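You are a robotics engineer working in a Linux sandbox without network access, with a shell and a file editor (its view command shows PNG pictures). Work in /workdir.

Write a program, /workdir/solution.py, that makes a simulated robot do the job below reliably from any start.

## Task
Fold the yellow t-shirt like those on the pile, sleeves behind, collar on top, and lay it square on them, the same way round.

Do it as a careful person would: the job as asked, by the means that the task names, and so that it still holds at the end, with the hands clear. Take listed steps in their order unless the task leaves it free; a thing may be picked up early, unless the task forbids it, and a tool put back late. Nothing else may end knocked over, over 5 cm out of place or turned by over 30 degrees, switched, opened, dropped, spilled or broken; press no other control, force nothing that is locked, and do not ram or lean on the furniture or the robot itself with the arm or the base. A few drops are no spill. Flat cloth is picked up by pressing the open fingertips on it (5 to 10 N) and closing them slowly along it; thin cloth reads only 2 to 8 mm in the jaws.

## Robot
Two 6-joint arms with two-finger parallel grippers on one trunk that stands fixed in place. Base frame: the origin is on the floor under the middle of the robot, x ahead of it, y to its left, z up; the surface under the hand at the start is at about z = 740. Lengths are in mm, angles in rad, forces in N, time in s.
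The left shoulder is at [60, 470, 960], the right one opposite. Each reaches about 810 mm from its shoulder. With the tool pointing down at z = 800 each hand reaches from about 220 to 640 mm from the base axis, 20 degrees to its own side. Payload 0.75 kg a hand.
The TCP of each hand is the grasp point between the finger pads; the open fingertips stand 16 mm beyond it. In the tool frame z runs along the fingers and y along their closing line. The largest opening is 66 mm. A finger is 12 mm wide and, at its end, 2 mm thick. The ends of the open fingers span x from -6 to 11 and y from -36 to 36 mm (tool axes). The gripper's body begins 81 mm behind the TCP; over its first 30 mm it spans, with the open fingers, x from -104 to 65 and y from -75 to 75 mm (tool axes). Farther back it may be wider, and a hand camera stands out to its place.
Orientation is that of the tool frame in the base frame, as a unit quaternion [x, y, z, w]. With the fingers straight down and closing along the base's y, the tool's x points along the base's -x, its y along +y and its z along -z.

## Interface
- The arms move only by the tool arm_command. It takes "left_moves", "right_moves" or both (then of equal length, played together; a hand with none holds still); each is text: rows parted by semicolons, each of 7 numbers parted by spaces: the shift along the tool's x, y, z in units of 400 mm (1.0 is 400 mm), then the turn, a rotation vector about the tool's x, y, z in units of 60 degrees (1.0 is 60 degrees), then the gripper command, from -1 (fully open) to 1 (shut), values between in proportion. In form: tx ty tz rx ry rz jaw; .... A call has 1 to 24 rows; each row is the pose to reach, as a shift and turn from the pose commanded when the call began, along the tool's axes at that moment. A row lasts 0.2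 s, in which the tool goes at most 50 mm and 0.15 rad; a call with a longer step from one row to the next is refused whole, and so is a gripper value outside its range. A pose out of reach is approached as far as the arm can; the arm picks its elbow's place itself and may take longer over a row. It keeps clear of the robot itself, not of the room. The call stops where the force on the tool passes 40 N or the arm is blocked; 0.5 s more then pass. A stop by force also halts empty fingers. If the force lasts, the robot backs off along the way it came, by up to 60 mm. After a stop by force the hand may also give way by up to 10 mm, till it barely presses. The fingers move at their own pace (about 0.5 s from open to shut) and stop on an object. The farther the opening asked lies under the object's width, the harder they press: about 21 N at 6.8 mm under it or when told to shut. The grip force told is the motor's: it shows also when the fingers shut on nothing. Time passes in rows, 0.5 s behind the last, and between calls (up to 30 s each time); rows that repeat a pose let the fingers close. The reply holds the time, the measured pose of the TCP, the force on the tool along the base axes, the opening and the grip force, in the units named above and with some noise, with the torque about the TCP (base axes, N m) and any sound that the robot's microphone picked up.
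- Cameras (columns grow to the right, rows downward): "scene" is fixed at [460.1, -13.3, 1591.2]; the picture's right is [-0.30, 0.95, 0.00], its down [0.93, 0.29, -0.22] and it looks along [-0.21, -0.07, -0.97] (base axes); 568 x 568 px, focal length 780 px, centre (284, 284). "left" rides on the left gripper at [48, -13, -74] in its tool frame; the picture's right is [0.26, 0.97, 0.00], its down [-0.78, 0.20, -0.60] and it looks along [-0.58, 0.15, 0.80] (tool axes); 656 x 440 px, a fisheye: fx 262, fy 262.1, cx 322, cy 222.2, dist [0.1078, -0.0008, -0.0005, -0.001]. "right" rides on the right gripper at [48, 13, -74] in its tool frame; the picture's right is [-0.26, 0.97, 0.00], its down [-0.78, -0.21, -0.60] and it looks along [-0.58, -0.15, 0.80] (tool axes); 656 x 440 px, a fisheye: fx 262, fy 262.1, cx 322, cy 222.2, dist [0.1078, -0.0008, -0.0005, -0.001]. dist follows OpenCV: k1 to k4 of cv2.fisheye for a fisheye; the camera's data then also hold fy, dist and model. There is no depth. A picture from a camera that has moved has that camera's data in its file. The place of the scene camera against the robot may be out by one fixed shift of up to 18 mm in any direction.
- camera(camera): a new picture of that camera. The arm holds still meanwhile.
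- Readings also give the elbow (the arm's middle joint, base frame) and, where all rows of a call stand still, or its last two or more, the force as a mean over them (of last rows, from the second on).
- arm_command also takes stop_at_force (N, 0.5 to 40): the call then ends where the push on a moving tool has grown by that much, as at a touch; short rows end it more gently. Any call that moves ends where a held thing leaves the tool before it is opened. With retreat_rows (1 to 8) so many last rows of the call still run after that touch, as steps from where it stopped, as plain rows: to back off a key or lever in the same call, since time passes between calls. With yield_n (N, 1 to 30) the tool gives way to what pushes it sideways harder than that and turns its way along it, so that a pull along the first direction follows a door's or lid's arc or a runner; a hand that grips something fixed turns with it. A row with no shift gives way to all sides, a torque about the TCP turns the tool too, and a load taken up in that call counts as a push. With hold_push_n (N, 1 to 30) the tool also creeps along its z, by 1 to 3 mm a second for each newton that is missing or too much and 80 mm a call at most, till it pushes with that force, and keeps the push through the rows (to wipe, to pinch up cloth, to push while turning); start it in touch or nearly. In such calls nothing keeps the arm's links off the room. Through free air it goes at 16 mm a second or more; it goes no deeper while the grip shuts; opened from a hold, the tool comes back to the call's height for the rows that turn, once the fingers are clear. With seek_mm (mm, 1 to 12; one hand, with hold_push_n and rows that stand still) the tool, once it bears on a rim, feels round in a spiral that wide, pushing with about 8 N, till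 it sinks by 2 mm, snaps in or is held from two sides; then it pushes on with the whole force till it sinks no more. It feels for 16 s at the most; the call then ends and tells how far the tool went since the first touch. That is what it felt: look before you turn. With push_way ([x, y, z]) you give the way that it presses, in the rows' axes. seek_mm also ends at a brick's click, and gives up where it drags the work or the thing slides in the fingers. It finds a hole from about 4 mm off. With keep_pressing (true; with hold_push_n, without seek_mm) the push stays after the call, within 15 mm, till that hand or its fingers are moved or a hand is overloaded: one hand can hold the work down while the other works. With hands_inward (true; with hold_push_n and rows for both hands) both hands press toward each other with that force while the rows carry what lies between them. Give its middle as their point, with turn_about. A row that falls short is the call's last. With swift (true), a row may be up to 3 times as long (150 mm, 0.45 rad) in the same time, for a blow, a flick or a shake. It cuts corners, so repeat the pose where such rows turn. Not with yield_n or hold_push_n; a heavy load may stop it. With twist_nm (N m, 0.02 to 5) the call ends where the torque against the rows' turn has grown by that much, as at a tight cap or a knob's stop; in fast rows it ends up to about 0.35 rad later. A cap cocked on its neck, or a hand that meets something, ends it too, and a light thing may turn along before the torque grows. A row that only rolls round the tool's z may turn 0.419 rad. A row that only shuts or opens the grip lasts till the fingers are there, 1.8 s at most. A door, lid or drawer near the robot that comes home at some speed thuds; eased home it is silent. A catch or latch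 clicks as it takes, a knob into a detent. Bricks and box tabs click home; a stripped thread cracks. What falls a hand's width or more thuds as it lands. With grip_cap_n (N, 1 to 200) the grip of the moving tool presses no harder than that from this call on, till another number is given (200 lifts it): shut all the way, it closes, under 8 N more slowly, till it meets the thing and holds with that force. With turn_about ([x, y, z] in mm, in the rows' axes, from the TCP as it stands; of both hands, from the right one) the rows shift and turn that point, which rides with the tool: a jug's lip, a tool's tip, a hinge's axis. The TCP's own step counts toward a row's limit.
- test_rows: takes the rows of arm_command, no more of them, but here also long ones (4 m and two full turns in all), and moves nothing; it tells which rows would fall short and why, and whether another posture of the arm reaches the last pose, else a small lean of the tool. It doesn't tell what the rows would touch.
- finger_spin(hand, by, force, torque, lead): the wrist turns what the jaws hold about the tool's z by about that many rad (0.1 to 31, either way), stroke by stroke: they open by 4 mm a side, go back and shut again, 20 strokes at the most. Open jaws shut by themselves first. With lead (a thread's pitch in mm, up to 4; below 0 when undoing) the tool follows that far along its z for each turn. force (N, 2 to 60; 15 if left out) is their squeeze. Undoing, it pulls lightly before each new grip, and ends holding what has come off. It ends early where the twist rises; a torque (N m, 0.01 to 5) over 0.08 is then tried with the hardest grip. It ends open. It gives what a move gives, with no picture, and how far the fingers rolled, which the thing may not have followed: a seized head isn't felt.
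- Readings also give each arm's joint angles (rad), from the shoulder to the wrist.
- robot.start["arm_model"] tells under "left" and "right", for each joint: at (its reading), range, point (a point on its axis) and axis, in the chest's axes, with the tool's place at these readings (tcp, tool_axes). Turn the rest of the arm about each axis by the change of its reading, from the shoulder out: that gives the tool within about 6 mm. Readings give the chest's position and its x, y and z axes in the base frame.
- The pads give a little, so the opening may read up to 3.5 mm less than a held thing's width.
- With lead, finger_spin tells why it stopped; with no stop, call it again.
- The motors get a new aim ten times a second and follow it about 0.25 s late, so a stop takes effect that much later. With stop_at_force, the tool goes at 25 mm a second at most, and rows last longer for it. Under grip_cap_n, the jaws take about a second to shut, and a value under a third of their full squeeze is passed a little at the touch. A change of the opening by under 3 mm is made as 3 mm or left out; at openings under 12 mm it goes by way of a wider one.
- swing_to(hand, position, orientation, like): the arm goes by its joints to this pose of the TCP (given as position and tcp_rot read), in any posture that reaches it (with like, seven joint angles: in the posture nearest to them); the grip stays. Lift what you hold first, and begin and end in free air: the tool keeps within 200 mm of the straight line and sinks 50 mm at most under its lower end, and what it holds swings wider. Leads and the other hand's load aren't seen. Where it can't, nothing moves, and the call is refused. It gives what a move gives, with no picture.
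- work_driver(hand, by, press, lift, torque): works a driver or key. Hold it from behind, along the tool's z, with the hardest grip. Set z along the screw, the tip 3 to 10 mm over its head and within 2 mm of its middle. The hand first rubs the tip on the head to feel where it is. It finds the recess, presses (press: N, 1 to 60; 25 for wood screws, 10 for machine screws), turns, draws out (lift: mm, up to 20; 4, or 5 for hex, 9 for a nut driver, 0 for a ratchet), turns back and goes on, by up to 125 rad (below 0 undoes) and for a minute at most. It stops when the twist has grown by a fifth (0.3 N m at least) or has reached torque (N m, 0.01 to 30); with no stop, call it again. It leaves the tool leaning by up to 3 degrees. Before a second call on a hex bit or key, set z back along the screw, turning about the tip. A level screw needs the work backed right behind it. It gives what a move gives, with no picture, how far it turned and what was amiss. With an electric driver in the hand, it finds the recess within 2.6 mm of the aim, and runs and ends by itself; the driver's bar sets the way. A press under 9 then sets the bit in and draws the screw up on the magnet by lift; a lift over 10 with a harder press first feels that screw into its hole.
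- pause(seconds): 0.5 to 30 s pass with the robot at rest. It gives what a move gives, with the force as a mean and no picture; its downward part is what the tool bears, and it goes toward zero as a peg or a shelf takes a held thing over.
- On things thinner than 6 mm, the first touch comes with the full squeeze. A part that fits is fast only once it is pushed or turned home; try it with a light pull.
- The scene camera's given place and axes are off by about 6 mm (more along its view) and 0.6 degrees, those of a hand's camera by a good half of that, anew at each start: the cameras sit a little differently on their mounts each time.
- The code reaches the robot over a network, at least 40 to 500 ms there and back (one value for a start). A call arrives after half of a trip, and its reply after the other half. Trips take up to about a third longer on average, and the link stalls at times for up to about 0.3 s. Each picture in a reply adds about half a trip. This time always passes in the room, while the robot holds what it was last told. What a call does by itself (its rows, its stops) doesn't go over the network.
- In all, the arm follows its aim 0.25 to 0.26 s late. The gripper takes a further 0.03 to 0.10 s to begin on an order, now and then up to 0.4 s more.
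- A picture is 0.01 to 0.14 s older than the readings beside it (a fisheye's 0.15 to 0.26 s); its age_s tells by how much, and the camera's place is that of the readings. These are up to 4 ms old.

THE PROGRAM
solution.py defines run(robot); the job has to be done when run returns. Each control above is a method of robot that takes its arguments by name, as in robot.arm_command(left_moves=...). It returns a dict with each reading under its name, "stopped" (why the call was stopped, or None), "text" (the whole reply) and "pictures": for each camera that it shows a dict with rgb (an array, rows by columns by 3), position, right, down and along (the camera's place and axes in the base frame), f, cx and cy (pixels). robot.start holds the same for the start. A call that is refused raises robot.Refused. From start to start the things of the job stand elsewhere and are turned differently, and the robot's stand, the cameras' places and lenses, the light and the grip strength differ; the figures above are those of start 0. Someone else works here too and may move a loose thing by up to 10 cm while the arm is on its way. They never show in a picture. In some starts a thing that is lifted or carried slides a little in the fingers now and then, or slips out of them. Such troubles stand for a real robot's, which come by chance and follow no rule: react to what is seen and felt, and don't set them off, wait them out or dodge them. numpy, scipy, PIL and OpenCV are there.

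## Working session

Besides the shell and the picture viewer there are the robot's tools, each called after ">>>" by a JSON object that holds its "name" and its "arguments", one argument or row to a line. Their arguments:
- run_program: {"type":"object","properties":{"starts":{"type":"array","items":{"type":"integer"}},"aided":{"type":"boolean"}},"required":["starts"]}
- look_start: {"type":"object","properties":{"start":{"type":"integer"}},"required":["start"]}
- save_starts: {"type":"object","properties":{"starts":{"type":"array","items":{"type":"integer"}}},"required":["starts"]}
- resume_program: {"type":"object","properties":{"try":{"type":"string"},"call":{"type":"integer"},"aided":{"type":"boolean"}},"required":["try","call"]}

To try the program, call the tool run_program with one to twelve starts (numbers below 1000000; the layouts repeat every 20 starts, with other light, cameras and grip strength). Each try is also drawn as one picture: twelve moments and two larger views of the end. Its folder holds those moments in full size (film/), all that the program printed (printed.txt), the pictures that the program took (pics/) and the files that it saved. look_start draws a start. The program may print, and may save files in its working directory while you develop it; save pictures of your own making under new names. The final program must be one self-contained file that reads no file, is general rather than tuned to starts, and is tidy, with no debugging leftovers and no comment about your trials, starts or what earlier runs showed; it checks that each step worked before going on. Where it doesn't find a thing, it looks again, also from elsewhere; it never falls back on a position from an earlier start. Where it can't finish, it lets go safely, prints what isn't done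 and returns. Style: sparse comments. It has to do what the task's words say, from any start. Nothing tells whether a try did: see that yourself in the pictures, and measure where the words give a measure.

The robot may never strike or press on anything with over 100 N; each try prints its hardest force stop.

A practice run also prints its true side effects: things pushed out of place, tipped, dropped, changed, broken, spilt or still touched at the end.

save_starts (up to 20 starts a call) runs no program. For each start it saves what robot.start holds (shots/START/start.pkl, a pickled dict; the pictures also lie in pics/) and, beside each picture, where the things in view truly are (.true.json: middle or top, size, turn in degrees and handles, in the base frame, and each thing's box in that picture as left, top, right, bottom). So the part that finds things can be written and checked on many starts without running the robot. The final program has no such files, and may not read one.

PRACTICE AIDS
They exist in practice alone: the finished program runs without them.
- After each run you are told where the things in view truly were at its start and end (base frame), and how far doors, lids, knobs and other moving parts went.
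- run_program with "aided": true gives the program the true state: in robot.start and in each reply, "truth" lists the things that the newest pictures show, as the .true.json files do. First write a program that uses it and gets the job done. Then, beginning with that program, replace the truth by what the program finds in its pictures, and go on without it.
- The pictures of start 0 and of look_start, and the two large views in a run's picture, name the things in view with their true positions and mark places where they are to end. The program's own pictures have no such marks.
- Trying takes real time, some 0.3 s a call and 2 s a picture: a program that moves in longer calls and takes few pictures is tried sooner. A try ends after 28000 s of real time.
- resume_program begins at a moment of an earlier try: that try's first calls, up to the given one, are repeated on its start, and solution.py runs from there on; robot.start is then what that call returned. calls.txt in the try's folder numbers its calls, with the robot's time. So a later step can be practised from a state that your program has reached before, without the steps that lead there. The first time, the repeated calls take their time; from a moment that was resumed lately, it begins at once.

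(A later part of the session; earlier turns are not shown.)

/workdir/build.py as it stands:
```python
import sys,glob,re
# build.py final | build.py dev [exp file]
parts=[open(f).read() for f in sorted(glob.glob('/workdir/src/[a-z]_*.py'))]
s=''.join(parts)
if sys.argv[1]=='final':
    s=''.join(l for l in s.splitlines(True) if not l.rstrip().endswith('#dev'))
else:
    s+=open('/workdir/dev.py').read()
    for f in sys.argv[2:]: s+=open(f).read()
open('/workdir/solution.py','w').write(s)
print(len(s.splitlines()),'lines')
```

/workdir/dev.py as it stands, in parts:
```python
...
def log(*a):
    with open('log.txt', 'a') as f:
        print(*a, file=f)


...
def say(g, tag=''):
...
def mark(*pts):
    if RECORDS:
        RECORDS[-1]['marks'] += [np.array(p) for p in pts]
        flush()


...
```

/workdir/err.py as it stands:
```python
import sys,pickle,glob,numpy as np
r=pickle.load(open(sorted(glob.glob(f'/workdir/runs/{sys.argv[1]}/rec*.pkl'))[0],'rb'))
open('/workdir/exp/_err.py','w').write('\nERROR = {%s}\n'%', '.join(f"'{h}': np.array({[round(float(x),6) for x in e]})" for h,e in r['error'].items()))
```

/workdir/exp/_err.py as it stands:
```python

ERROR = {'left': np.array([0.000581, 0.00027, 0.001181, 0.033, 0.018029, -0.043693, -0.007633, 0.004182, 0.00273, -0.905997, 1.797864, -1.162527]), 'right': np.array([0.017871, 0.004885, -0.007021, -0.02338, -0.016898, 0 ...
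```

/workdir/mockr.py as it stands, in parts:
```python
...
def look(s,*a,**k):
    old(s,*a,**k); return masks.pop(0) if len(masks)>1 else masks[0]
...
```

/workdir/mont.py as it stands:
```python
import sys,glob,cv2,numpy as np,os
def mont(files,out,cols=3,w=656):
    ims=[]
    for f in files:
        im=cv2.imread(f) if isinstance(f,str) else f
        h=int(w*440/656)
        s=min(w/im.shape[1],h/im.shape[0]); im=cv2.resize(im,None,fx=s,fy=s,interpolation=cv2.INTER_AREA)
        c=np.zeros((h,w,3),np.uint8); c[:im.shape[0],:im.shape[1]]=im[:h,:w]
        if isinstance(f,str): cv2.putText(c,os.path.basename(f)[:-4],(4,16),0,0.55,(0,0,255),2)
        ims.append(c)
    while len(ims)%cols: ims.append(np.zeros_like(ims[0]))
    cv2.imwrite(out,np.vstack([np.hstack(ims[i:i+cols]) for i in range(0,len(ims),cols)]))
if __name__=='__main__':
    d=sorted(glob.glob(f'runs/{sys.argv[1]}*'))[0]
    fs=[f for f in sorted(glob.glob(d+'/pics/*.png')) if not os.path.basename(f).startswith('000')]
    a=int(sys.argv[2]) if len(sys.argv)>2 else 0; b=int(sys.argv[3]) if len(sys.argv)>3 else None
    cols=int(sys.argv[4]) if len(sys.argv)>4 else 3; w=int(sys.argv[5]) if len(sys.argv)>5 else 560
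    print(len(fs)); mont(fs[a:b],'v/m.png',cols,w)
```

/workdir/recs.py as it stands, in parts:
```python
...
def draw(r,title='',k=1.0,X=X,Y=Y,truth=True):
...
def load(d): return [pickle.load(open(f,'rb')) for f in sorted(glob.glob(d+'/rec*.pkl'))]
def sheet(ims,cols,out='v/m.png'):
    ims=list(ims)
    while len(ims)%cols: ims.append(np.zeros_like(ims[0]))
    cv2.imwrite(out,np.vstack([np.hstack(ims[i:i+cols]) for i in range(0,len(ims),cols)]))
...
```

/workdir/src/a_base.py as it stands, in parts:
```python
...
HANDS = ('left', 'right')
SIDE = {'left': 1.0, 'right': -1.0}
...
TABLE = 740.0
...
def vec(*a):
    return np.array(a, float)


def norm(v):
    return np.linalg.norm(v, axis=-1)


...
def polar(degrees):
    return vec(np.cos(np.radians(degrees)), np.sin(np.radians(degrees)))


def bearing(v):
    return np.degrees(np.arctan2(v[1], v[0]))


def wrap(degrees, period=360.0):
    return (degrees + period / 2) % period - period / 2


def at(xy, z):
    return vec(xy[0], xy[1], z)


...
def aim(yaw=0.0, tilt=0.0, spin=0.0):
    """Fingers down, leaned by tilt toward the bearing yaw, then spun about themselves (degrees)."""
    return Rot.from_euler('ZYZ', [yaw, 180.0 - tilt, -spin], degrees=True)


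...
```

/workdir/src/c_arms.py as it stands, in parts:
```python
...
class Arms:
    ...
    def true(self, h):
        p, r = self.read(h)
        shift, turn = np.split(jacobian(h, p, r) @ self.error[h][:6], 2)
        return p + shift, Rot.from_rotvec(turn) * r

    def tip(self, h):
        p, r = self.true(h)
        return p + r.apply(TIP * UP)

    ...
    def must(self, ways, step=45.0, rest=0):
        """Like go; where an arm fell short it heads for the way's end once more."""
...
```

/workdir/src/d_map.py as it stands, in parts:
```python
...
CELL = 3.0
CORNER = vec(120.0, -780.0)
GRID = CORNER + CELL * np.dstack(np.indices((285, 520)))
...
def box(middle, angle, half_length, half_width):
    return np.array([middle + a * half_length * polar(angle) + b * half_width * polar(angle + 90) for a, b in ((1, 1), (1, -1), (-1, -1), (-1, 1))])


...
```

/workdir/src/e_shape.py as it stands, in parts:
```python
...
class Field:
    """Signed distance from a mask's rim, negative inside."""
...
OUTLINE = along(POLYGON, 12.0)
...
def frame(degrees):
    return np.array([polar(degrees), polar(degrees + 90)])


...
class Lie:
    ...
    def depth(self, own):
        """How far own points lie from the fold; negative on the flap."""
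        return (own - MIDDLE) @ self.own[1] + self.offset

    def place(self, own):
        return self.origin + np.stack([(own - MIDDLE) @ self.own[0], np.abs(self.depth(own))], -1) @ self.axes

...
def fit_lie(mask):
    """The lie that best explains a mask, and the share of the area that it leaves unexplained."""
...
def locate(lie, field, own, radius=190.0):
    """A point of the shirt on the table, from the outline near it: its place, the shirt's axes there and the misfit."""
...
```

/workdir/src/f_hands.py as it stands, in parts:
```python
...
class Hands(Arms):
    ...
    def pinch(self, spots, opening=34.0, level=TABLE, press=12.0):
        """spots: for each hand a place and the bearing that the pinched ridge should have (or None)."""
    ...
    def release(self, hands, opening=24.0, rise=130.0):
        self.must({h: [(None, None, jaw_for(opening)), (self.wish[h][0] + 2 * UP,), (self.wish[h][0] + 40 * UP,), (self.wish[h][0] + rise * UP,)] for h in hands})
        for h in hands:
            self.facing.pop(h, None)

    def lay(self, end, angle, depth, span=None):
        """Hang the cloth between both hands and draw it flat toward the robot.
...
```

```bash
cd /workdir && cat exp/e6.py && cat mockr.py && cat tools.py
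```

```text
SIGHTS = [((380, 330, 1215), 90, 20), ((300, 380, 1235), 70, 15), ((430, 300, 1135), 90, 15), ((450, 430, 1035), 90, 0), ((450, 430, 1035), 0, 0),
          ((350, 250, 920), 0, 0), ((550, 200, 920), 30, 20), ((450, 200, 985), 30, 10), ((300, 200, 1135), 30, 10), ((260, 300, 1235), 0, 10)]


def sight(h, p, yaw, tilt):
    return vec(p[0], p[1] * SIDE[h], p[2]), aim(-yaw * SIDE[h], tilt), SHUT


class Job:
    def __init__(self, robot):
        self.g = g = Arms(robot)
        views = []
        for s in SIGHTS:
            g.must({h: sight(h, *s) for h in HANDS}, rest=1)
            views += [g.view(h) for h in HANDS]
        g.error, self.edges, miss = calibrate(views)
        log('edges', self.edges.round(), np.degrees(np.percentile(miss, [50, 90])).round(2), len(miss))
        best = None
        for m in blobs(from_above(views[-2:], 779.0), 15000):
            (cx, cy), (a, b), ang = cv2.minAreaRect(np.float32(GRID[m]))
            fill = m.sum() * 9 / (a * b)
            log('blob', np.round([cx, cy, a, b, ang]), round(fill, 2))
            if best is None or fill > best[0]:
                best = fill, vec(cx, cy), wrap(ang, 90)
        self.pile = box(best[1], best[2], 135, 122)
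        self.hidden = np.array([at(c, z) for c in self.pile for z in (740, 785)])
        self.near = self.edges[0]
        self.right = max(-70.0, self.pile[:, 1].max() + 30)
        self.facing = {}
        self.opening = (66.0, 44.0)[int(abs(robot.start['left_position'][0]) * 10) % 2]
        log('opening', self.opening, 'right', self.right)

    def look(self, tag, hands=HANDS, move=True):
        g = self.g
        views = []
        if move:
            for tilt in (28, 10):
                g.must({'left': (vec(270, 300, 1235), aim(0, tilt), SHUT), 'right': (vec(270, -130, 1235), aim(0, tilt), SHUT)}, rest=1)
                views += [g.view(h) for h in hands]
        else:
            views = [g.view(h) for h in hands]
        parts = blobs(from_above(views, 744.0, self.hidden))
        mask = parts[0] if parts else np.zeros(GRID.shape[:2], bool)
        record(g, tag, views, mask)
        say(g, f'look {len(RECORDS) - 1} {tag} area {mask.sum() * 9e-3:.0f}')
        return mask

    def pinch(self, spots, depth=13.0):
        g, ways = self.g, {}
        mark(*spots.values())
        for h, xy in spots.items():
            tip = at(xy, TABLE)
            r = grip_pose(h, tip)
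            if r is None:
                raise Trouble(f'out of reach {h} {xy}')
            self.facing[h] = heading(h, tip)
            jaw = jaw_for(self.opening)
            ways[h] = [(tip + 150 * UP, r, jaw), (tip + 20 * UP,), (tip - depth * UP,)]
        for h in HANDS:
            if h not in spots and not g.holds(h):
                ways[h] = [(vec(300, 540 * SIDE[h], 1130), aim(0, 10)), (), ()]
        g.must(ways, rest=1)
        say(g, 'down')
        g.must({h: [(None, None, jaw + (SHUT - jaw) * k / 5) for k in range(1, 5)] + [(None, None, SHUT)] for h in spots}, rest=2)
        say(g, 'pinched')
        g.must({h: (at(xy, TABLE + 50),) for h, xy in spots.items()})
        say(g, 'lifted')
        return all(g.holds(h) for h in spots)

    def release(self, hands):
        g = self.g
        g.must({h: [(None, None, jaw_for(45)), (), (g.wish[h][0] + 25 * UP,), (g.wish[h][0] + 150 * UP,)] for h in hands})

    def trail(self):
        g = self.g
        x, y = self.near + 170, self.right - 40
        r = aim(-45, 10)
        g.must({'left': [((g.wish['left'][0] + vec(x, y, 1250)) / 2 + 60 * UP, r), (vec(x, y, 1335),)]}, rest=2)
        say(g, 'hang')
        g.must({'left': (vec(x, y + 520, 940),), 'right': (vec(280, -200, 1235), aim(0, 12), SHUT)}, rest=1)
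        if not g.holds('left'):
            return None, 0
        pts = GRID[self.look('trail', ['right'], False)]
        hand = g.tip('left')[:2]
        tip = pts[np.argmin(pts[:, 1])]
        pts = pts[norm(pts - tip) < 150]
        tip = pts[np.argmax(norm(pts - hand))]
        inner = pts[norm(pts - tip) < 40].mean(0)
        return tip + 13 * unit(inner - tip), norm(tip - hand)

    def lay(self, ends, depth, most, slack):
        """ends: where the right hand ends and the bearing of the line to the left hand."""
        g = self.g
        end, angle = ends
        gap = g.wish['left'][0] - g.wish['right'][0]
        sep = min(norm(gap) - 10, most - 60)
        turn = wrap(angle - bearing(gap))
        r = {h: aim(np.clip(self.facing[h] + turn, -45 * SIDE[h] - 90, -45 * SIDE[h] + 90)) for h in HANDS}
        def pair(x, z, sep):
            return {'right': (at(end + (x, 0), z), r['right']), 'left': (at(end + (x, 0) + sep * polar(angle), z), r['left'])}
        g.must(pair(depth * 0.5, TABLE + depth + 40, sep))
        say(g, 'up')
        while sep < most:
            sep += 30
            g.must(pair(depth * 0.5, TABLE + depth + 40, sep))
            lag = (g.lag('left') - g.lag('right'))[:2] @ polar(angle)
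            log('   sep', round(sep), 'lag', round(lag), g.width('left'), g.width('right'))
            if lag > 14:
                sep -= 2 * lag
                break
        say(g, f'taut {sep:.0f}')
        sep -= slack
        way = [pair(depth + 50, TABLE + depth + 30, sep)] * 3 + [pair(30, TABLE + 30, sep), pair(0, TABLE + 6, sep - 10)]
        g.must({h: [w[h] for w in way] for h in HANDS})
        say(g, 'laid')
        held = {h: g.tip(h)[:2] for h in HANDS}
        self.release(HANDS)
        return held


def inset(pts, tip, by=13):
    return tip + by * unit(pts[norm(pts - tip) < 40].mean(0) - tip)


def diagonal(j, spot):
    g = j.g
    for attempt in range(5):
        if j.pinch({'left': spot}):
            spot, reach = j.trail()
            log('reach', round(reach))
            if spot is not None and reach > 400:
                j.facing['left'] = -45
                if j.pinch({'right': spot}):
                    return j.lay((vec(j.near + 50, j.right), 90), 350, 600, 0)
                j.release(['right'])
            g.must({'left': (g.wish['left'][0] * (1, 1, 0) + vec(0, 60, 800),)})
            j.release(['left'])
            if spot is not None:
                continue
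        else:
            j.release(['left'])
        pts = GRID[j.look('again')]
        ok = norm(pts - shoulder('left')[:2]) < 690
        spot = inset(pts, pts[np.argmax(norm(pts - pts.mean(0)) * ok)], 22)
    raise Trouble('no diagonal')


def run(robot):
    j = Job(robot)
    g = j.g
    try:
        pts = GRID[j.look('heap')]
        ok = norm(pts - shoulder('left')[:2]) < 690
        spot = inset(pts, pts[np.argmax(norm(pts - pts.mean(0)) * ok)], 25)
        for k in range(2):
            held = diagonal(j, spot)
            pts = GRID[j.look('diag')]
            tip = pts[np.argmax(pts[:, 0])]
            spot = inset(pts, tip)
            if abs(tip[1] - held['right'][1]) < abs(tip[1] - held['left'][1]):
                break
        else:
            return
        hem = inset(pts, pts[np.argmin(pts[:, 1])])
        if j.pinch({'left': spot, 'right': hem}):
            j.lay((vec(j.near + 90, j.right), 100), 480, 450, 25)
        j.look('side')
    except Trouble as e:
        log('TROUBLE', e)
import mock,glob,json,cv2,os,numpy as np,sys,pickle
fs=sorted(glob.glob('/workdir/runs/008_start13/pics/*.png'))[4:-1]
def pic(f):
    d=json.load(open(f[:-4]+'.json')); d['rgb']=cv2.imread(f)[:,:,::-1]; return d
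P={'left':pic(fs[8]),'right':pic(fs[9])}
mock.Mock.camera=lambda s,camera:{'pictures':P}
mock.Mock.test_rows=lambda s,**k:{'text':'ok'}
masks=[pickle.load(open('/workdir/runs/%s/rec%03d.pkl'%(a.split(':')[0],int(a.split(':')[1])),'rb'))['mask'] for a in sys.argv[1:]]
os.makedirs('/tmp/mock',exist_ok=True); os.chdir('/tmp/mock'); os.system('rm -f log.txt rec*')
ns={}; exec(compile(open('/workdir/solution.py').read(),'solution.py','exec'),ns)
ns['calibrate']=lambda v:({h:np.zeros(12) for h in ('left','right')},np.array([212.,847,610,-518]),np.zeros(3))
old=ns['Hands'].look
def look(s,*a,**k):
    old(s,*a,**k); return masks.pop(0) if len(masks)>1 else masks[0]
ns['Hands'].look=look
m=mock.Mock(13); ns['run'](m); print(m.t,m.n)
import json,glob,cv2,numpy as np,pickle,os,sys
np.set_printoptions(linewidth=200,suppress=True,legacy='1.25')
def log(*a): pass
for _f in sorted(glob.glob('/workdir/src/[a-y]_*.py')): exec(compile(open(_f).read(),_f,'exec'))
from mont import mont
def ortho(v,z=741,x=(100,900),y=(-800,700),s=2.0,grid=True):
    X,Y=np.meshgrid(np.arange(x[1],x[0],-s),np.arange(y[1],y[0],-s),indexing='ij')
    px=v.pixel(np.stack([X,Y,np.full_like(X,z)],-1)).astype(np.float32)
    im=cv2.remap(v.rgb,px[...,0],px[...,1],cv2.INTER_LINEAR)[:,:,::-1].copy()
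    if grid:
        for a in range(int(np.ceil(x[0]/100))*100,int(x[1]),100):
            for b in range(int(np.ceil(y[0]/100))*100,int(y[1]),100):
                cv2.circle(im,(int((y[1]-b)/s),int((x[1]-a)/s)),2 if b==0 or a==400 else 1,(0,0,255),-1)
    return im
def load(png):
    d=json.load(open(png[:-4]+'.json')); d['rgb']=cv2.imread(png)[:,:,::-1]
    h='left' if 'left' in os.path.basename(png) else 'right'; s=SIDE[h]
    A=Rot.from_matrix(np.array([d['right'],d['down'],d['along']]).T)
    M=Rot.from_matrix(np.array([[0.257*s,0.966,0],[-0.778,0.207*s,-0.596],[-0.576,0.153*s,0.803]]).T)
    R=A*M.inv(); p=np.array(d['position'])-R.apply([48.4,-13.3*s,-73.7])
    return View(d,h,(p,R))
```

View /workdir/runs/012_start4/film.png

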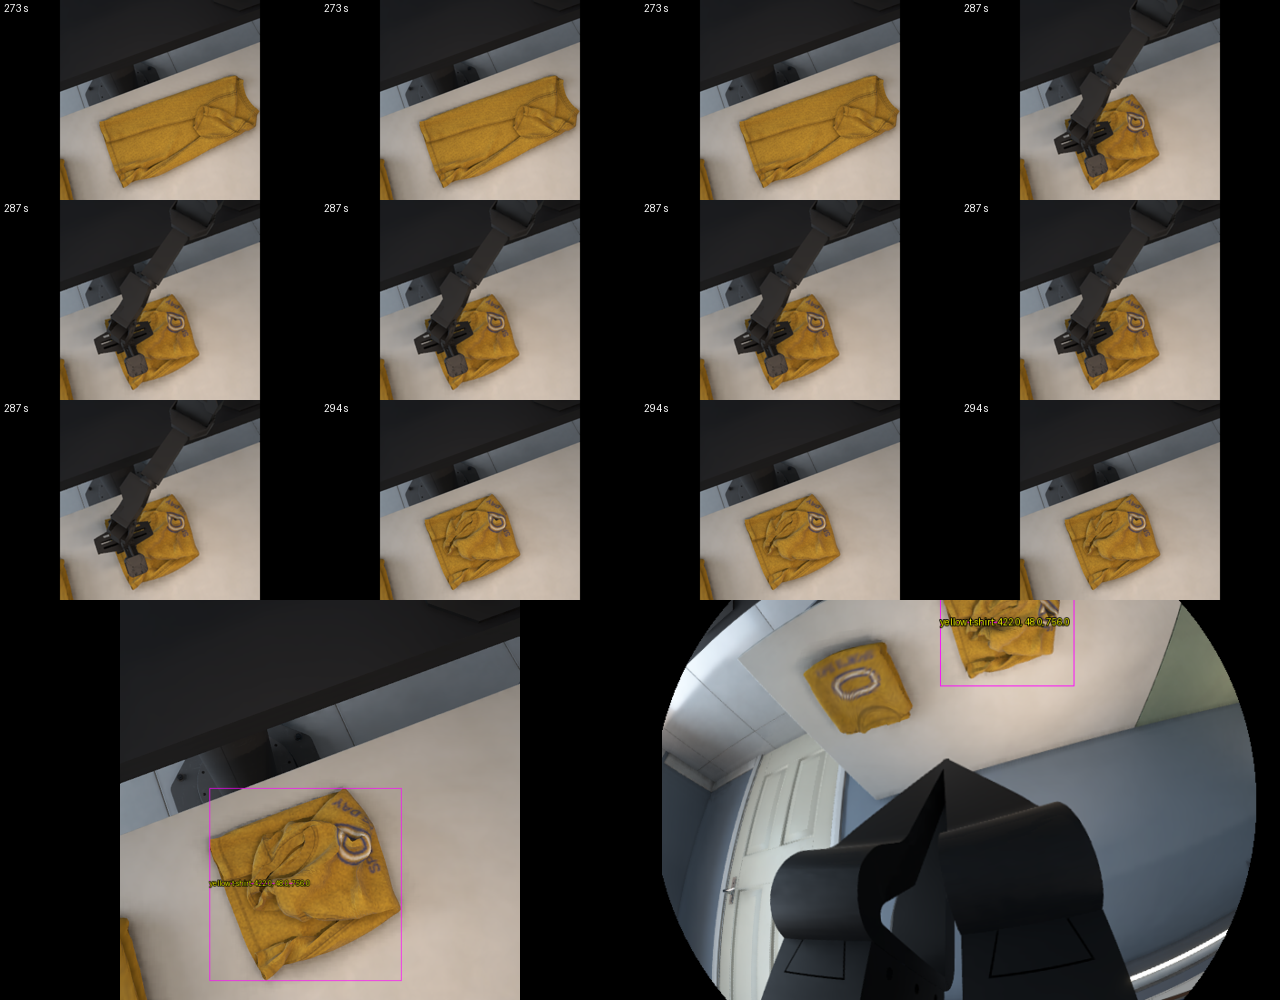

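```bash
cd /workdir && cat runs/012_start4/log.txt | cut -c1-200 | head -20; cat runs/011_start4/log.txt | cut -c1-200 | head -20; python -c "
from recs import *
ims=[]
for d in ['011','012','013']:
    R=load(f'runs/{d}_start4')
    if d=='011': ims.append(draw(R[0],d,3,X=(200,650),Y=(-250,450)))
    ims.append(draw(R[1],d,3,X=(200,650),Y=(-250,450)))
sheet(ims,2)
"
```

```text
variant 1 Sat Dec 26 01:16:05 2026
[276.1 10s] look 0 start area 94 | l [ 272  301 1235] d[1 1 0] F[ 5 -4  9] w0.0 | r [ 269 -132 1237] d[-1 -2  3] F[1 2 0] w0.0
     own [[518, -103, 751], [380, -105, 749], [497, 263, 746], [411, 214, 758]] neck [413, 360, 742] open 0.53 top 774.0
[280.7 15s] down | l [422 342 742] d[11 -3 14] F[-3  0 19] w34.0 | r [ 299 -542 1130] d[-1 -2  0] F[0 0 4] w0.0
     own [[518, -103, 751], [380, -105, 749], [497, 262, 746], [411, 214, 758]] neck [416, 359, 741] open 0.53 top 774.0
[282.3 22s] pinched | l [423 340 742] d[12 -5 13] F[-1 -1 12] w4.9 | r [ 299 -542 1129] d[-1 -2  0] F[0 0 3] w0.0
     own [[524, -99, 754], [375, -100, 749], [498, 271, 746], [412, 222, 758]] neck [420, 343, 741] open 0.52 top 775.0
[285.5 36s] mid | l [419  62 906] d[2 3 6] F[-8 11 -2] w2.1 | r [ 299 -542 1129] d[-1 -2 -1] F[0 0 2] w0.0
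     own [[532, -79, 750], [381, -86, 749], [451, 101, 830], [455, 100, 752]] neck [409, 72, 899] open 0.33 top 913.0
[287.5 44s] carried | l [423 -59 769] d[4 5 5] F[-10  15   3] w2.1 | r [ 299 -542 1128] d[-1 -2 -1] F[-1 -1  2] w0.0
     own [[532, -80, 748], [381, -87, 750], [466, 21, 770], [457, 89, 749]] neck [412, -48, 760] open 0.29 top 805.0
[294.1 60s] look 1 half area 48 | l [ 271  301 1236] d[1 1 2] F[ 5 -4  7] w0.0 | r [ 267 -135 1241] d[-3 -5  6] F[-1 -2 -4] w0.0
     own [[532, -81, 748], [381, -87, 750], [470, 26, 767], [457, 89, 748]] neck [415, -40, 754] open 0.3 top 802.0
variant 0 Sat Dec 26 01:13:59 2026
[276.1 195s] look 0 start area 94 | l [ 271  301 1235] d[1 1 0] F[ 5 -4  8] w0.0 | r [ 269 -132 1238] d[-1 -2  3] F[-2 -4 -7] w0.0
     own [[518, -103, 751], [380, -105, 749], [497, 263, 746], [411, 214, 758]] neck [413, 360, 742] open 0.53 top 774.0
[280.6 199s] down | l [421 342 742] d[10 -4 14] F[-4  0 18] w34.0 | r [ 299 -542 1129] d[-1 -2 -1] F[-1  1  2] w0.0
     own [[518, -103, 751], [380, -105, 749], [497, 262, 746], [411, 214, 759]] neck [416, 359, 741] open 0.53 top 774.0
[282.2 205s] pinched | l [422 338 742] d[11 -7 13] F[-1 -2 14] w4.8 | r [ 299 -542 1129] d[-1 -2 -1] F[-1  1  2] w0.0
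     own [[524, -98, 753], [375, -99, 749], [499, 271, 746], [413, 223, 758]] neck [412, 347, 741] open 0.52 top 774.0
[285.2 218s] mid | l [419  64 826] d[2 5 7] F[-9 10  0] w2.1 | r [ 299 -542 1128] d[-1 -2 -1] F[-1  1  1] w0.0
     own [[528, -94, 750], [377, -96, 749], [472, 127, 796], [418, 158, 757]] neck [405, 67, 816] open 0.36 top 833.0
[287.0 227s] carried | l [424 -62 775] d[ 6  2 10] F[ 3 -3  2] w2.1 | r [ 299 -542 1128] d[-1 -2 -1] F[-1  1  2] w0.0
     own [[529, -124, 746], [378, -124, 749], [479, 8, 763], [423, 71, 755]] neck [411, -58, 761] open 0.3 top 815.0
[293.7 243s] look 1 half area 52 | l [ 271  301 1236] d[1 0 1] F[ 4 -4  6] w0.0 | r [ 268 -135 1239] d[-3 -5  5] F[-2 -5 -9] w0.0
     own [[529, -124, 746], [378, -124, 749], [481, 13, 764], [424, 76, 753]] neck [409, -51, 749] open 0.31 top 812.0
```

View /workdir/v/m.png

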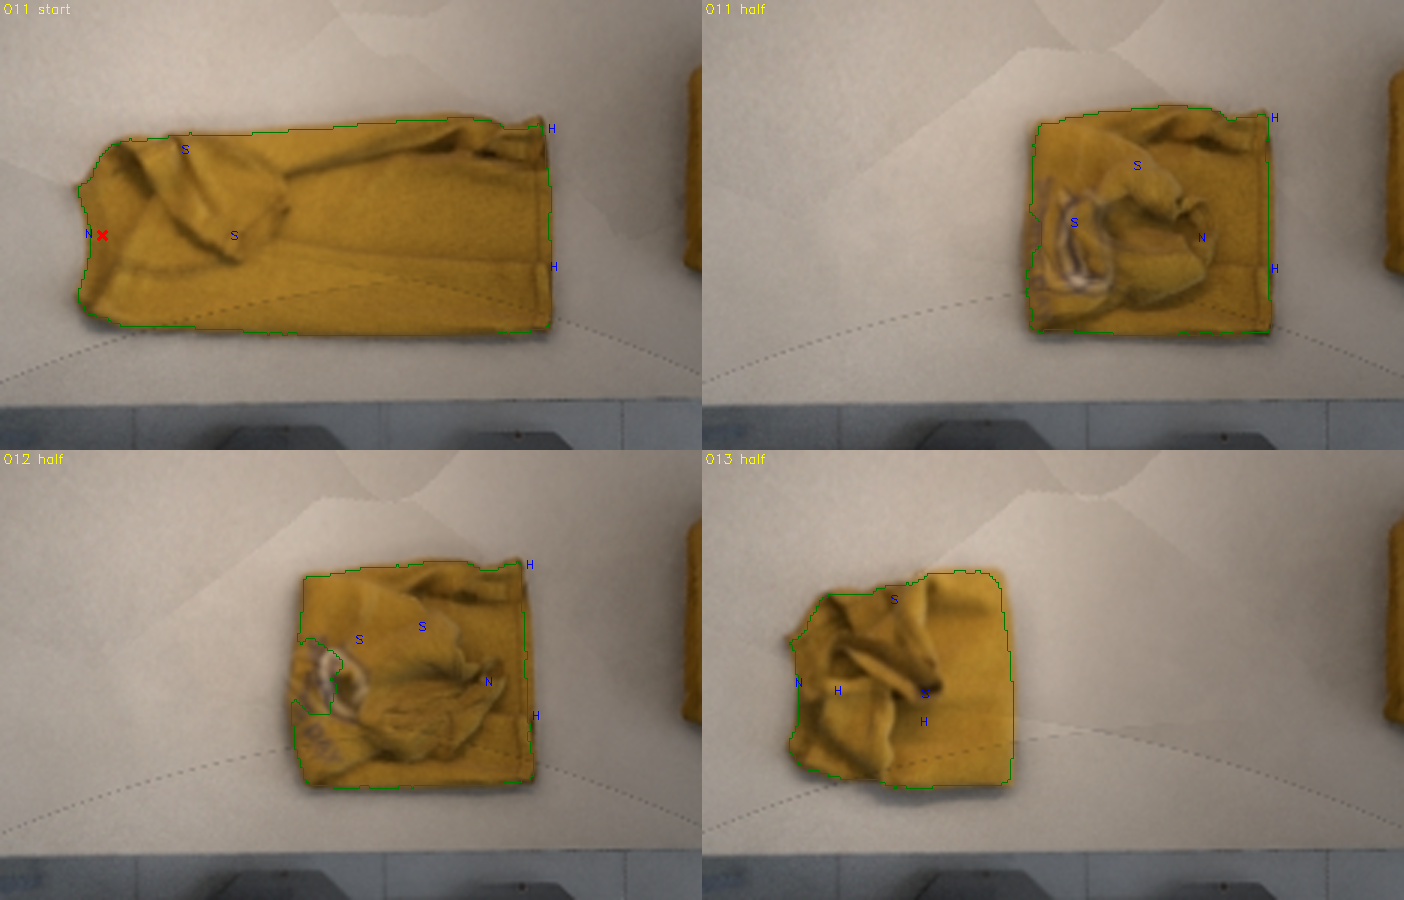

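```bash
cd /workdir
python - <<'E'
import json,glob
for s in range(20):
    fs=glob.glob(f'/workdir/shots/{s}/pics/*.true.json')
    seen={}
    for f in fs:
        d=json.load(open(f))
        for t in (d if isinstance(d,list) else d.get('things',d)):
            seen[t['name']]=t
    if s==0: print(json.dumps(seen)[:1800])
    print(s,[(n[:10],[round(x) for x in (t.get('middle') or t.get('top') or t.get('position'))],t.get('turn')) for n,t in seen.items()])
E
cat mock.py; tail -25 runs/010_start4/calls.txt | cut -c1-110; cat runs/010_start4/log.txt | grep -v own | cut -c1-150
```

```text
{"yellow t-shirt": {"name": "yellow t-shirt", "centre": [479.0, -2.0, 775.0], "corners": [[363.0, 52.0, 744.0], [505.0, -112.0, 743.0], [590.0, -52.0, 747.0], [507.0, 88.0, 750.0]], "top_z": 868.0, "own_corners": [[399.0, -7.0, 742.0], [472.0, 20.0, 741.0], [508.0, -98.0, 741.0], [410.0, 63.0, 743.0]], "lies_open": 0.17, "neck": [578.0, -42.0, 742.0], "box": [126, 87, 271, 243]}}
import pickle,sys,numpy as np,runpy,os,copy,json
from scipy.spatial.transform import Rotation as Rot
class Refused(Exception): pass
class Mock:
    Refused=Refused
    def __init__(s,n=12):
        s.start=pickle.load(open(f'/workdir/shots/{n}/start.pkl','rb'))
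        s.start['truth']=json.load(open(f'/workdir/shots/{n}/pics/000_scene.true.json'))['things']
        s.st=dict(s.start); s.t=0; s.n=0
    def arm_command(s,**k):
        s.st=dict(s.st); s.n+=1
        for h in ('left','right'):
            if h+'_moves' not in k: continue
            rows=np.array([[float(x) for x in r.split()] for r in k[h+'_moves'].split(';')])
            assert len(rows)<=24 and rows.shape[1]==7 and abs(rows[:,6]).max()<=1
            P=np.vstack([np.zeros(3),rows[:,:3]*400]); R=Rot.from_rotvec(np.vstack([np.zeros(3),rows[:,3:6]*np.pi/3]))
            m=3 if k.get('swift') else 1
            assert np.linalg.norm(np.diff(P,axis=0),axis=1).max()<=50*m and (R[:-1].inv()*R[1:]).magnitude().max()<=0.15*m,'step'
            r0=Rot.from_quat(s.st[h+'_tcp_rot'])
            s.st[h+'_position']=list(np.array(s.st[h+'_position'])+r0.apply(P[-1])); s.st[h+'_tcp_rot']=list((r0*R[-1]).as_quat())
            s.st[h+'_grip_width']=max(4.0,33*(1-rows[-1,6]))
        s.t+=len(rows)*0.2+0.6; s.st['clock']=s.t
        return s.st
    def camera(s,camera): return {"pictures":s.start["pictures"],"truth":s.start["truth"]}
    def pause(s,seconds): s.t+=seconds; return s.st
if __name__=='__main__':
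    os.makedirs('/tmp/mock',exist_ok=True); os.chdir('/tmp/mock')
    if os.path.exists('log.txt'): os.remove('log.txt')
    m=Mock(int(sys.argv[1]) if len(sys.argv)>1 else 12); runpy.run_path('/workdir/solution.py')['run'](m); print('ok',m.t,m.n)
161 213.3 s camera
162 214.9 s arm_command
163 215.0 s camera
164 215.2 s camera
165 224.4 s arm_command
166 231.6 s arm_command
167 237.1 s arm_command
168 241.5 s arm_command
169 243.7 s arm_command
170 247.1 s arm_command
171 247.2 s camera
172 247.3 s camera
173 249.0 s arm_command
174 249.0 s camera
175 249.2 s camera
176 254.3 s arm_command
177 261.3 s arm_command
178 264.1 s arm_command
179 267.2 s arm_command
180 270.6 s arm_command
181 270.7 s camera
182 270.8 s camera
183 272.4 s arm_command
184 272.5 s camera
185 272.6 s camera
[214.9 736s] look 0 start area 146 | l [ 274  295 1232] d[ 5 -5 -3] F[ 5 -4  8] w0.0 | r [ 271 -133 1235] d[ 1 -3  0] F[-2 -3 -7] w0.0
left [583. 277.] 8.5
right [547. -68.] 99.0
[231.6 778s] pinched | l [590 271 742] d[ 7 -6 16] F[-3  0 17] w6.8 | r [551 -63 744] d[ 3  5 18] F[-14  -9   8] w3.0
[241.5 827s] laid 405 | l [315 329 756] d[ 5 -1  6] F[ 3 -1  4] w2.9 | r [313 -70 749] d[ 3  0 -1] F[ 5  9 -1] w2.7
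[249.0 842s] look 1 g1 area 126 | l [ 274  297 1232] d[ 4 -3 -3] F[ 4 -4  9] w0.0 | r [ 270 -130 1231] d[ 0  0 -3] F[-1 -2 -7] w0.0
[267.  84. -90. 306. 134.] 0.04103733257338273
near fold 84.178227967694 far 120.0
left [631. 242.] 4.6
right [560. -87.] 2.0
[261.3 874s] pinched | l [641 237 746] d[ 9 -5 21] F[-15   4  16] w3.4 | r [564 -80 744] d[ 3  6 18] F[0 0 9] w2.9
[264.1 888s] carried | l [407 226 759] d[3 0 5] F[ 3 -1  3] w3.2 | r [505 -77 748] d[-1  0 -5] F[14  7 -1] w2.9
[272.4 913s] look 2 strip area 95 | l [ 275  295 1231] d[ 5 -5 -4] F[ 5 -5  8] w0.0 | r [ 271 -130 1232] d[ 1  0 -3] F[3 5 4] w0.0Traceback (most recent call last):
  File "<stdin>", line 10, in <module>
TypeError: 'NoneType' object is not iterable
```

```bash
cd /workdir && python - <<'E'
import json,glob
for s in range(20):
    fs=glob.glob(f'/workdir/shots/{s}/pics/*.true.json')
    seen={}
    for f in fs:
        d=json.load(open(f))
        for t in d['things']:
            seen[t['name']]=t
    o=[{k:v for k,v in t.items() if k not in('box','name')} for n,t in seen.items() if n!='yellow t-shirt']
    print(s,str(o)[:150], seen.get('yellow t-shirt',{}).get('centre'))
E
python recs.py 010 all all 3 1.6
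```

```text
0 [] [479.0, -2.0, 775.0]
1 [{'centre': [407.0, -516.0, 750.0], 'size': [215.0, 244.0, 21.0], 'yaw': -111.0, 'tilt': 0, 'foot_top_z': [738.0, 762.0]}] [465.0, -5.0, 775.0]
2 [{'centre': [435.0, -341.0, 750.0], 'size': [215.0, 244.0, 21.0], 'yaw': -103.0, 'tilt': 0, 'foot_top_z': [738.0, 762.0]}] [393.0, -13.0, 775.0]
3 [{'centre': [409.0, -304.0, 750.0], 'size': [215.0, 244.0, 21.0], 'yaw': -107.0, 'tilt': 0, 'foot_top_z': [738.0, 762.0]}] [466.0, 107.0, 775.0]
4 [{'centre': [475.0, -347.0, 750.0], 'size': [215.0, 244.0, 21.0], 'yaw': -96.0, 'tilt': 0, 'foot_top_z': [738.0, 762.0]}] [544.0, 57.0, 775.0]
5 [{'centre': [489.0, -412.0, 750.0], 'size': [215.0, 244.0, 21.0], 'yaw': -102.0, 'tilt': 0, 'foot_top_z': [738.0, 762.0]}] [447.0, 14.0, 775.0]
6 [{'centre': [427.0, -379.0, 750.0], 'size': [215.0, 244.0, 21.0], 'yaw': -104.0, 'tilt': 0, 'foot_top_z': [738.0, 762.0]}] [463.0, 68.0, 775.0]
7 [{'centre': [402.0, -486.0, 750.0], 'size': [215.0, 244.0, 21.0], 'yaw': -84.0, 'tilt': 0, 'foot_top_z': [738.0, 762.0]}] [430.0, -3.0, 775.0]
8 [{'centre': [498.0, -317.0, 771.0], 'size': [215.0, 244.0, 21.0], 'yaw': -96.0, 'tilt': 0, 'foot_top_z': [761.0, 781.0]}] [528.0, 80.0, 775.0]
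9 [] [482.0, 53.0, 775.0]
10 [{'centre': [478.0, -341.0, 750.0], 'size': [215.0, 244.0, 21.0], 'yaw': -74.0, 'tilt': 0, 'foot_top_z': [738.0, 762.0]}] [401.0, -36.0, 775.0]
11 [{'centre': [424.0, -291.0, 750.0], 'size': [215.0, 244.0, 21.0], 'yaw': -95.0, 'tilt': 0, 'foot_top_z': [738.0, 762.0]}] [450.0, 88.0, 775.0]
12 [{'centre': [488.0, -225.0, 750.0], 'size': [215.0, 244.0, 21.0], 'yaw': -86.0, 'tilt': 0, 'foot_top_z': [738.0, 762.0]}] [382.0, 55.0, 775.0]
13 [{'centre': [437.0, -184.0, 750.0], 'size': [215.0, 244.0, 21.0], 'yaw': -85.0, 'tilt': 0, 'foot_top_z': [738.0, 762.0]}] [445.0, 217.0, 775.0]
14 [{'centre': [471.0, -308.0, 750.0], 'size': [215.0, 244.0, 21.0], 'yaw': -89.0, 'tilt': 0, 'foot_top_z': [738.0, 762.0]}] [416.0, -13.0, 775.0]
15 [] [414.0, -48.0, 775.0]
16 [] [450.0, 26.0, 775.0]
17 [{'centre': [405.0, -523.0, 750.0], 'size': [215.0, 244.0, 21.0], 'yaw': -112.0, 'tilt': 0, 'foot_top_z': [738.0, 762.0]}] [498.0, -98.0, 775.0]
18 [{'centre': [430.0, -457.0, 750.0], 'size': [215.0, 244.0, 21.0], 'yaw': -118.0, 'tilt': 0, 'foot_top_z': [738.0, 762.0]}] [444.0, 22.0, 775.0]
19 [] [456.0, 15.0, 775.0]
3
```

View /workdir/v/m.png

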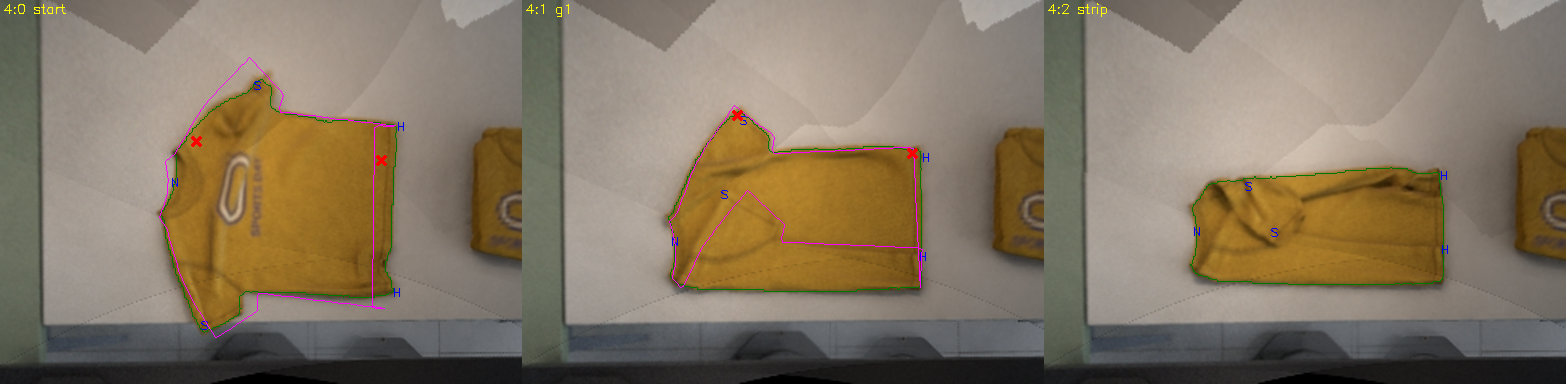

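```bash
cd /workdir && python err.py 009_start4 && cat > exp/r3.py <<'E'


def setup(robot):
    g = Hands(robot)
    g.error = ERROR
    g.hidden = np.array([at(c, z) for c in box(vec(463, -340), 0, 135, 122) for z in (740, 785)])
    g.wish = {h: (g.tip(h), g.true(h)[1]) for h in HANDS}
    return g


def read_shirt(g, tag):
    mask = g.look(tag)
    lie, wrong = fit_lie(mask)
    mark(lie.place(OUTLINE))
    log('   lie', lie.numbers.round(), round(wrong, 3))
    far = 1 if lie.place(vec(107, 230))[0] > lie.place(vec(-107, 230))[0] else -1
    return lie, Field(mask, CORNER, CELL), far


def pair_on(lie, field, owns):
    found = sorted((locate(lie, field, own) for own in owns), key=lambda f: -f[0][1])
    log('   pair', [(f[0].round(), round(f[2], 1)) for f in found])
    ridge = bearing(found[0][0] - found[1][0])
    return {h: (f[0], ridge) for h, f in zip(HANDS, found)}


def tuck(g, spots, inward):
    def pose(back, up):
        return {h: (at(xy + back * inward, TABLE + up),) for h, (xy, _) in spots.items()}
    way = [pose(5, 45), pose(35, 110), pose(95, 170), pose(165, 190), pose(170, 175), pose(30, 32), pose(-10, 16), pose(-22, 12)]
    g.must({h: [w[h] for w in way] for h in HANDS}, step=35)
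    say(g, 'tucked')
    g.release(HANDS)


def rect(mask):
    (cx, cy), (a, b), angle = cv2.minAreaRect(np.float32(GRID[mask]))
    return vec(cx, cy), a, b, angle


def drape(g, ends, toward, depth, turn, level=TABLE, extra=45.0):
    r = {h: aim(g.facing[h] + turn) for h in ends}

    def pose(back, up):
        return {h: (at(ends[h] - back * polar(toward), level + up), r[h]) for h in ends}
    way = [{h: (at(g.wish[h][0], TABLE + depth + 30),) for h in ends}] + [pose(depth + extra, depth + 35)] * 4 + [pose(25, 40), pose(0, 20)]
    g.must({h: [w[h] for w in way[:3]] for h in ends}, rest=2)
    say(g, 'hang')
    g.must({h: [w[h] for w in way[3:]] for h in ends}, step=35)
    say(g, 'draped')
    g.release(list(ends))


def strip_axes(mask):
    c, a, b, angle = rect(mask)
    if a < b:
        a, b, angle = b, a, angle + 90
    angle = wrap(angle - 90, 180) + 90
    log('   strip', c.round(), round(a), round(b), round(angle))
    return c, a, b, angle


def halve(g, mask):
    c, length, width, angle = strip_axes(mask)
    middle = c + polar(angle) * (222 - length / 2)
    pts = (GRID[mask] - middle) @ frame(angle - 90).T
    across = pts[np.abs(pts[:, 1]) < 10, 0]
    spots = {'right': (middle + (across.min() + 13) * polar(angle - 90), angle - 90), 'left': (middle + (across.max() - 13) * polar(angle - 90), angle - 90)}
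    span = norm(spots['left'][0] - spots['right'][0])
    g.pinch(spots, 34.0)
    log('   facing', g.facing, 'span', span)
    end = vec(450, 0)
    drape(g, {h: end + SIDE[h] * span / 2 * polar(45) for h in HANDS}, -45, 240, 45 - (angle - 90))


def run(robot):
    g = setup(robot)
    lie, field, s = read_shirt(g, 'start')
    g.pinch(pair_on(lie, field, [vec(157 * s, 14), vec(150 * s, 398)]))
    g.lay(vec(290, -70), 90, 415, 384)
    lie, field, s = read_shirt(g, 'flipped')
    g.pinch(pair_on(lie, field, [vec(-107 * s, 13), vec(-107 * s, 418)]))
    g.lay(vec(295, -70), 90, 375, 405)
    lie, field, s = read_shirt(g, 'n1')
    b = np.clip(212 - lie.depth(vec(0, 230)), 95, 120)
    spots = pair_on(lie, field, [vec(b * s, 13), vec(b * s, 418)])
    g.pinch(spots)
    tuck(g, spots, polar(spots['left'][1] + 90))
    halve(g, g.look('strip', 750))
    g.look('packet', 756)
E
python build.py dev exp/_err.py exp/r3.py && python mockr.py 010_start4:1 009_start4:4 010_start4:1 010_start4:2 2>&1 | tail -5; cut -c1-170 /tmp/mock/log.txt | grep -v own | head -40
```

```text
778 lines
84.99999999999999 29
[3.6 0s] look 0 start area 21 | l [ 270  300 1235] d[0 0 0] F[0 0 0] w4.0 | r [ 270 -130 1235] d[0 0 0] F[-1  0  0] w4.0
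   lie [267.  84. -90. 306. 134.] 0.041
   pair [(array([534., 313.]), 2.9), (array([558., -87.]), 2.0)]
[9.4 3s] pinched | l [534 313 729] d[0 0 0] F[0 0 0] w4.0 | r [558 -87 729] d[0 0 0] F[-1  0  0] w4.0
[19.8 3s] laid 384 | l [290 310 750] d[0 0 0] F[0 0 0] w4.0 | r [290 -70 750] d[0 0 0] F[-1  0  0] w4.0
[26.4 3s] look 1 flipped area 21 | l [ 270  300 1235] d[0 0 0] F[0 0 0] w4.0 | r [ 270 -130 1235] d[0 0 0] F[-1  0  0] w4.0
   lie [ 92.  -4.  85. 509. 263.] 0.564
   pair [(array([421., 479.]), 8.7), (array([391.,  25.]), 14.2)]
[32.2 4s] pinched | l [421 479 729] d[0 0 0] F[0 0 0] w4.0 | r [391  25 729] d[0 0 0] F[-1  0  0] w4.0
[42.0 4s] laid 405 | l [295 331 750] d[0 0 0] F[0 0 0] w4.0 | r [295 -70 750] d[0 0 0] F[-1  0  0] w4.0
[48.6 4s] look 2 n1 area 21 | l [ 270  300 1235] d[0 0 0] F[0 0 0] w4.0 | r [ 270 -130 1235] d[0 0 0] F[-1  0  0] w4.0
   lie [267.  84. -90. 306. 134.] 0.041
   pair [(array([506., 331.]), 2.5), (array([522., -88.]), 1.8)]
[54.4 5s] pinched | l [506 331 729] d[0 0 0] F[0 0 0] w4.0 | r [522 -88 729] d[0 0 0] F[-1  0  0] w4.0
[59.2 5s] tucked | l [528 332 752] d[0 0 0] F[0 0 0] w4.0 | r [544 -87 752] d[0 0 0] F[-1  0  0] w4.0
[65.8 6s] look 3 strip area 21 | l [ 270  300 1235] d[0 0 0] F[0 0 0] w4.0 | r [ 270 -130 1235] d[0 0 0] F[-1  0  0] w4.0
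   strip [424. 135.] 474 219 90
[71.2 6s] pinched | l [509 120 729] d[0 0 0] F[0 0 0] w4.0 | r [328 120 729] d[0 0 0] F[-1  0  0] w4.0
   facing {'right': 26.2282720626244, 'left': 1.4210854715202004e-14} span 181.0
[75.4 6s] hang | l [ 312  266 1015] d[0 0 0] F[0 0 0] w4.0 | r [ 185  137 1015] d[0 0 0] F[-1  0  0] w4.0
[78.8 6s] draped | l [514  64 760] d[0 0 0] F[0 0 0] w4.0 | r [386 -64 760] d[0 0 0] F[-1  0  0] w4.0
[85.0 6s] look 4 packet area 21 | l [ 270  300 1235] d[0 0 0] F[0 0 0] w4.0 | r [ 270 -130 1235] d[0 0 0] F[-1  0  0] w4.0
```

```bash
cd /workdir && sed -i 's/end = vec(450, 0)/end = vec(440, -20)/; s/polar(45) for h in HANDS}, -45, 240, 45 - /polar(12) for h in HANDS}, -78, 240, 12 - /' exp/r3.py && python build.py dev exp/_err.py exp/r3.py
```

```text
778 lines
```

>>> {"name": "resume_program", "arguments": {
  "try": "010_start4",
  "call": 175,
  "aided": true
}}

```text
start 4: the program crashed; ended at 289 s after 19 calls; force stops 0; side effects: sports tee is still touched; picture: runs/014_start4/film.png
truly, at the start (base frame, mm): yellow t-shirt middle [544.0, 57.0, 775.0], its own corners (two of the hem, then the upper outer ends) [[467.0, 81.0, 742.0], [545.0, 80.0, 741.0], [535.0, -43.0, 741.0], [504.0, 142.0, 743.0]], the middle of its top edge [621.0, -17.0, 742.0], 17% lying open; folded yellow t-shirt middle [466.0, -347.0, 771.0], turned -94.0 degrees; folded yellow t-shirt middle [475.0, -347.0, 750.0], turned -96.0 degrees
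truly, at the end (base frame, mm): yellow t-shirt middle [461.0, 161.0, 746.0], its own corners (two of the hem, then the upper outer ends) [[311.0, -96.0, 746.0], [601.0, -79.0, 742.0], [657.0, 250.0, 741.0], [404.0, 275.0, 753.0]], the middle of its top edge [421.0, 372.0, 742.0], 81% lying open; folded yellow t-shirt middle [475.0, -347.0, 750.0], turned -96.0 degrees; folded yellow t-shirt middle [466.0, -347.0, 771.0], turned -94.0 degrees
Traceback (most recent call last):
  File "solution.py", line 770, in run
    g.pinch(pair_on(lie, field, [vec(-107 * s, 13), vec(-107 * s, 418)]))
    ~~~~~~~^^^^^^^^^^^^^^^^^^^^^^^^^^^^^^^^^^^^^^^^^^^^^^^^^^^^^^^^^^^^^^
  File "solution.py", line 584, in pinch
    raise Trouble('the fingers shut on nothing')
<run_path>.Trouble: the fingers shut on nothing
```

```bash
cd /workdir; cut -c1-190 runs/014_start4/log.txt | head -30; python recs.py 014 all all 2 2.2
```

```text
[252.7 149s] look 0 start area 126 | l [ 270  298 1235] d[ 0 -2  0] F[ 5 -4  7] w0.0 | r [ 271 -132 1236] d[ 1 -2  1] F[-2 -4 -7] w0.0
     own [[552, -110, 742], [367, -105, 749], [482, 267, 748], [622, 232, 747]] neck [394, 360, 742] open 0.7 top 765.0
   lie [267.  84. -90. 304. 135.] 0.041
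   pair [(array([533., 313.]), 2.7), (array([555., -87.]), 1.9)]
[260.9 161s] down | l [540 306 742] d[ 6 -7 14] F[ 2  0 10] w34.2 | r [559 -78 744] d[ 3  8 17] F[-16  -9   4] w34.0
     own [[552, -111, 742], [367, -105, 749], [482, 267, 748], [621, 233, 746]] neck [394, 360, 742] open 0.7 top 765.0
[262.5 170s] pinched | l [540 306 742] d[ 7 -7 13] F[-2  1  9] w2.9 | r [562 -76 745] d[ 7 10 15] F[12  6  6] w2.9
     own [[558, -108, 742], [377, -106, 751], [488, 265, 748], [619, 246, 746]] neck [405, 361, 742] open 0.69 top 764.0
[273.2 215s] laid 384 | l [299 305 756] d[ 9 -5  7] F[2 0 4] w2.3 | r [297 -62 756] d[7 8 6] F[ 4  7 -1] w2.7
     own [[309, -88, 760], [601, -80, 742], [662, 247, 741], [405, 279, 757]] neck [428, 374, 742] open 0.83 top 771.0
[281.1 234s] look 1 flipped area 150 | l [ 271  299 1234] d[ 1 -1 -1] F[ 3 -4  6] w0.0 | r [ 270 -131 1238] d[ 0 -1  3] F[0 2 0] w0.0
     own [[311, -95, 746], [600, -80, 742], [661, 247, 741], [407, 279, 755]] neck [428, 374, 742] open 0.83 top 767.0
   lie [264. 138. -92. 309. 156.] 0.057
   pair [(array([328., 334.]), 1.4), (array([358., -73.]), 0.8)]
[287.1 241s] down | l [337 326 742] d[ 9 -7 14] F[-5  4 28] w31.4 | r [365 -62 745] d[ 7 11 17] F[2 2 2] w34.0
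     own [[311, -95, 746], [600, -80, 742], [661, 247, 741], [407, 278, 754]] neck [428, 374, 742] open 0.83 top 767.0
[288.7 250s] pinched | l [340 324 742] d[12 -9 13] F[-1  0 25] w6.7 | r [365 -62 743] d[ 6 11 13] F[0 0 1] w0.0
     own [[311, -96, 746], [601, -79, 742], [657, 250, 741], [404, 275, 753]] neck [421, 372, 742] open 0.81 top 768.0
2
```

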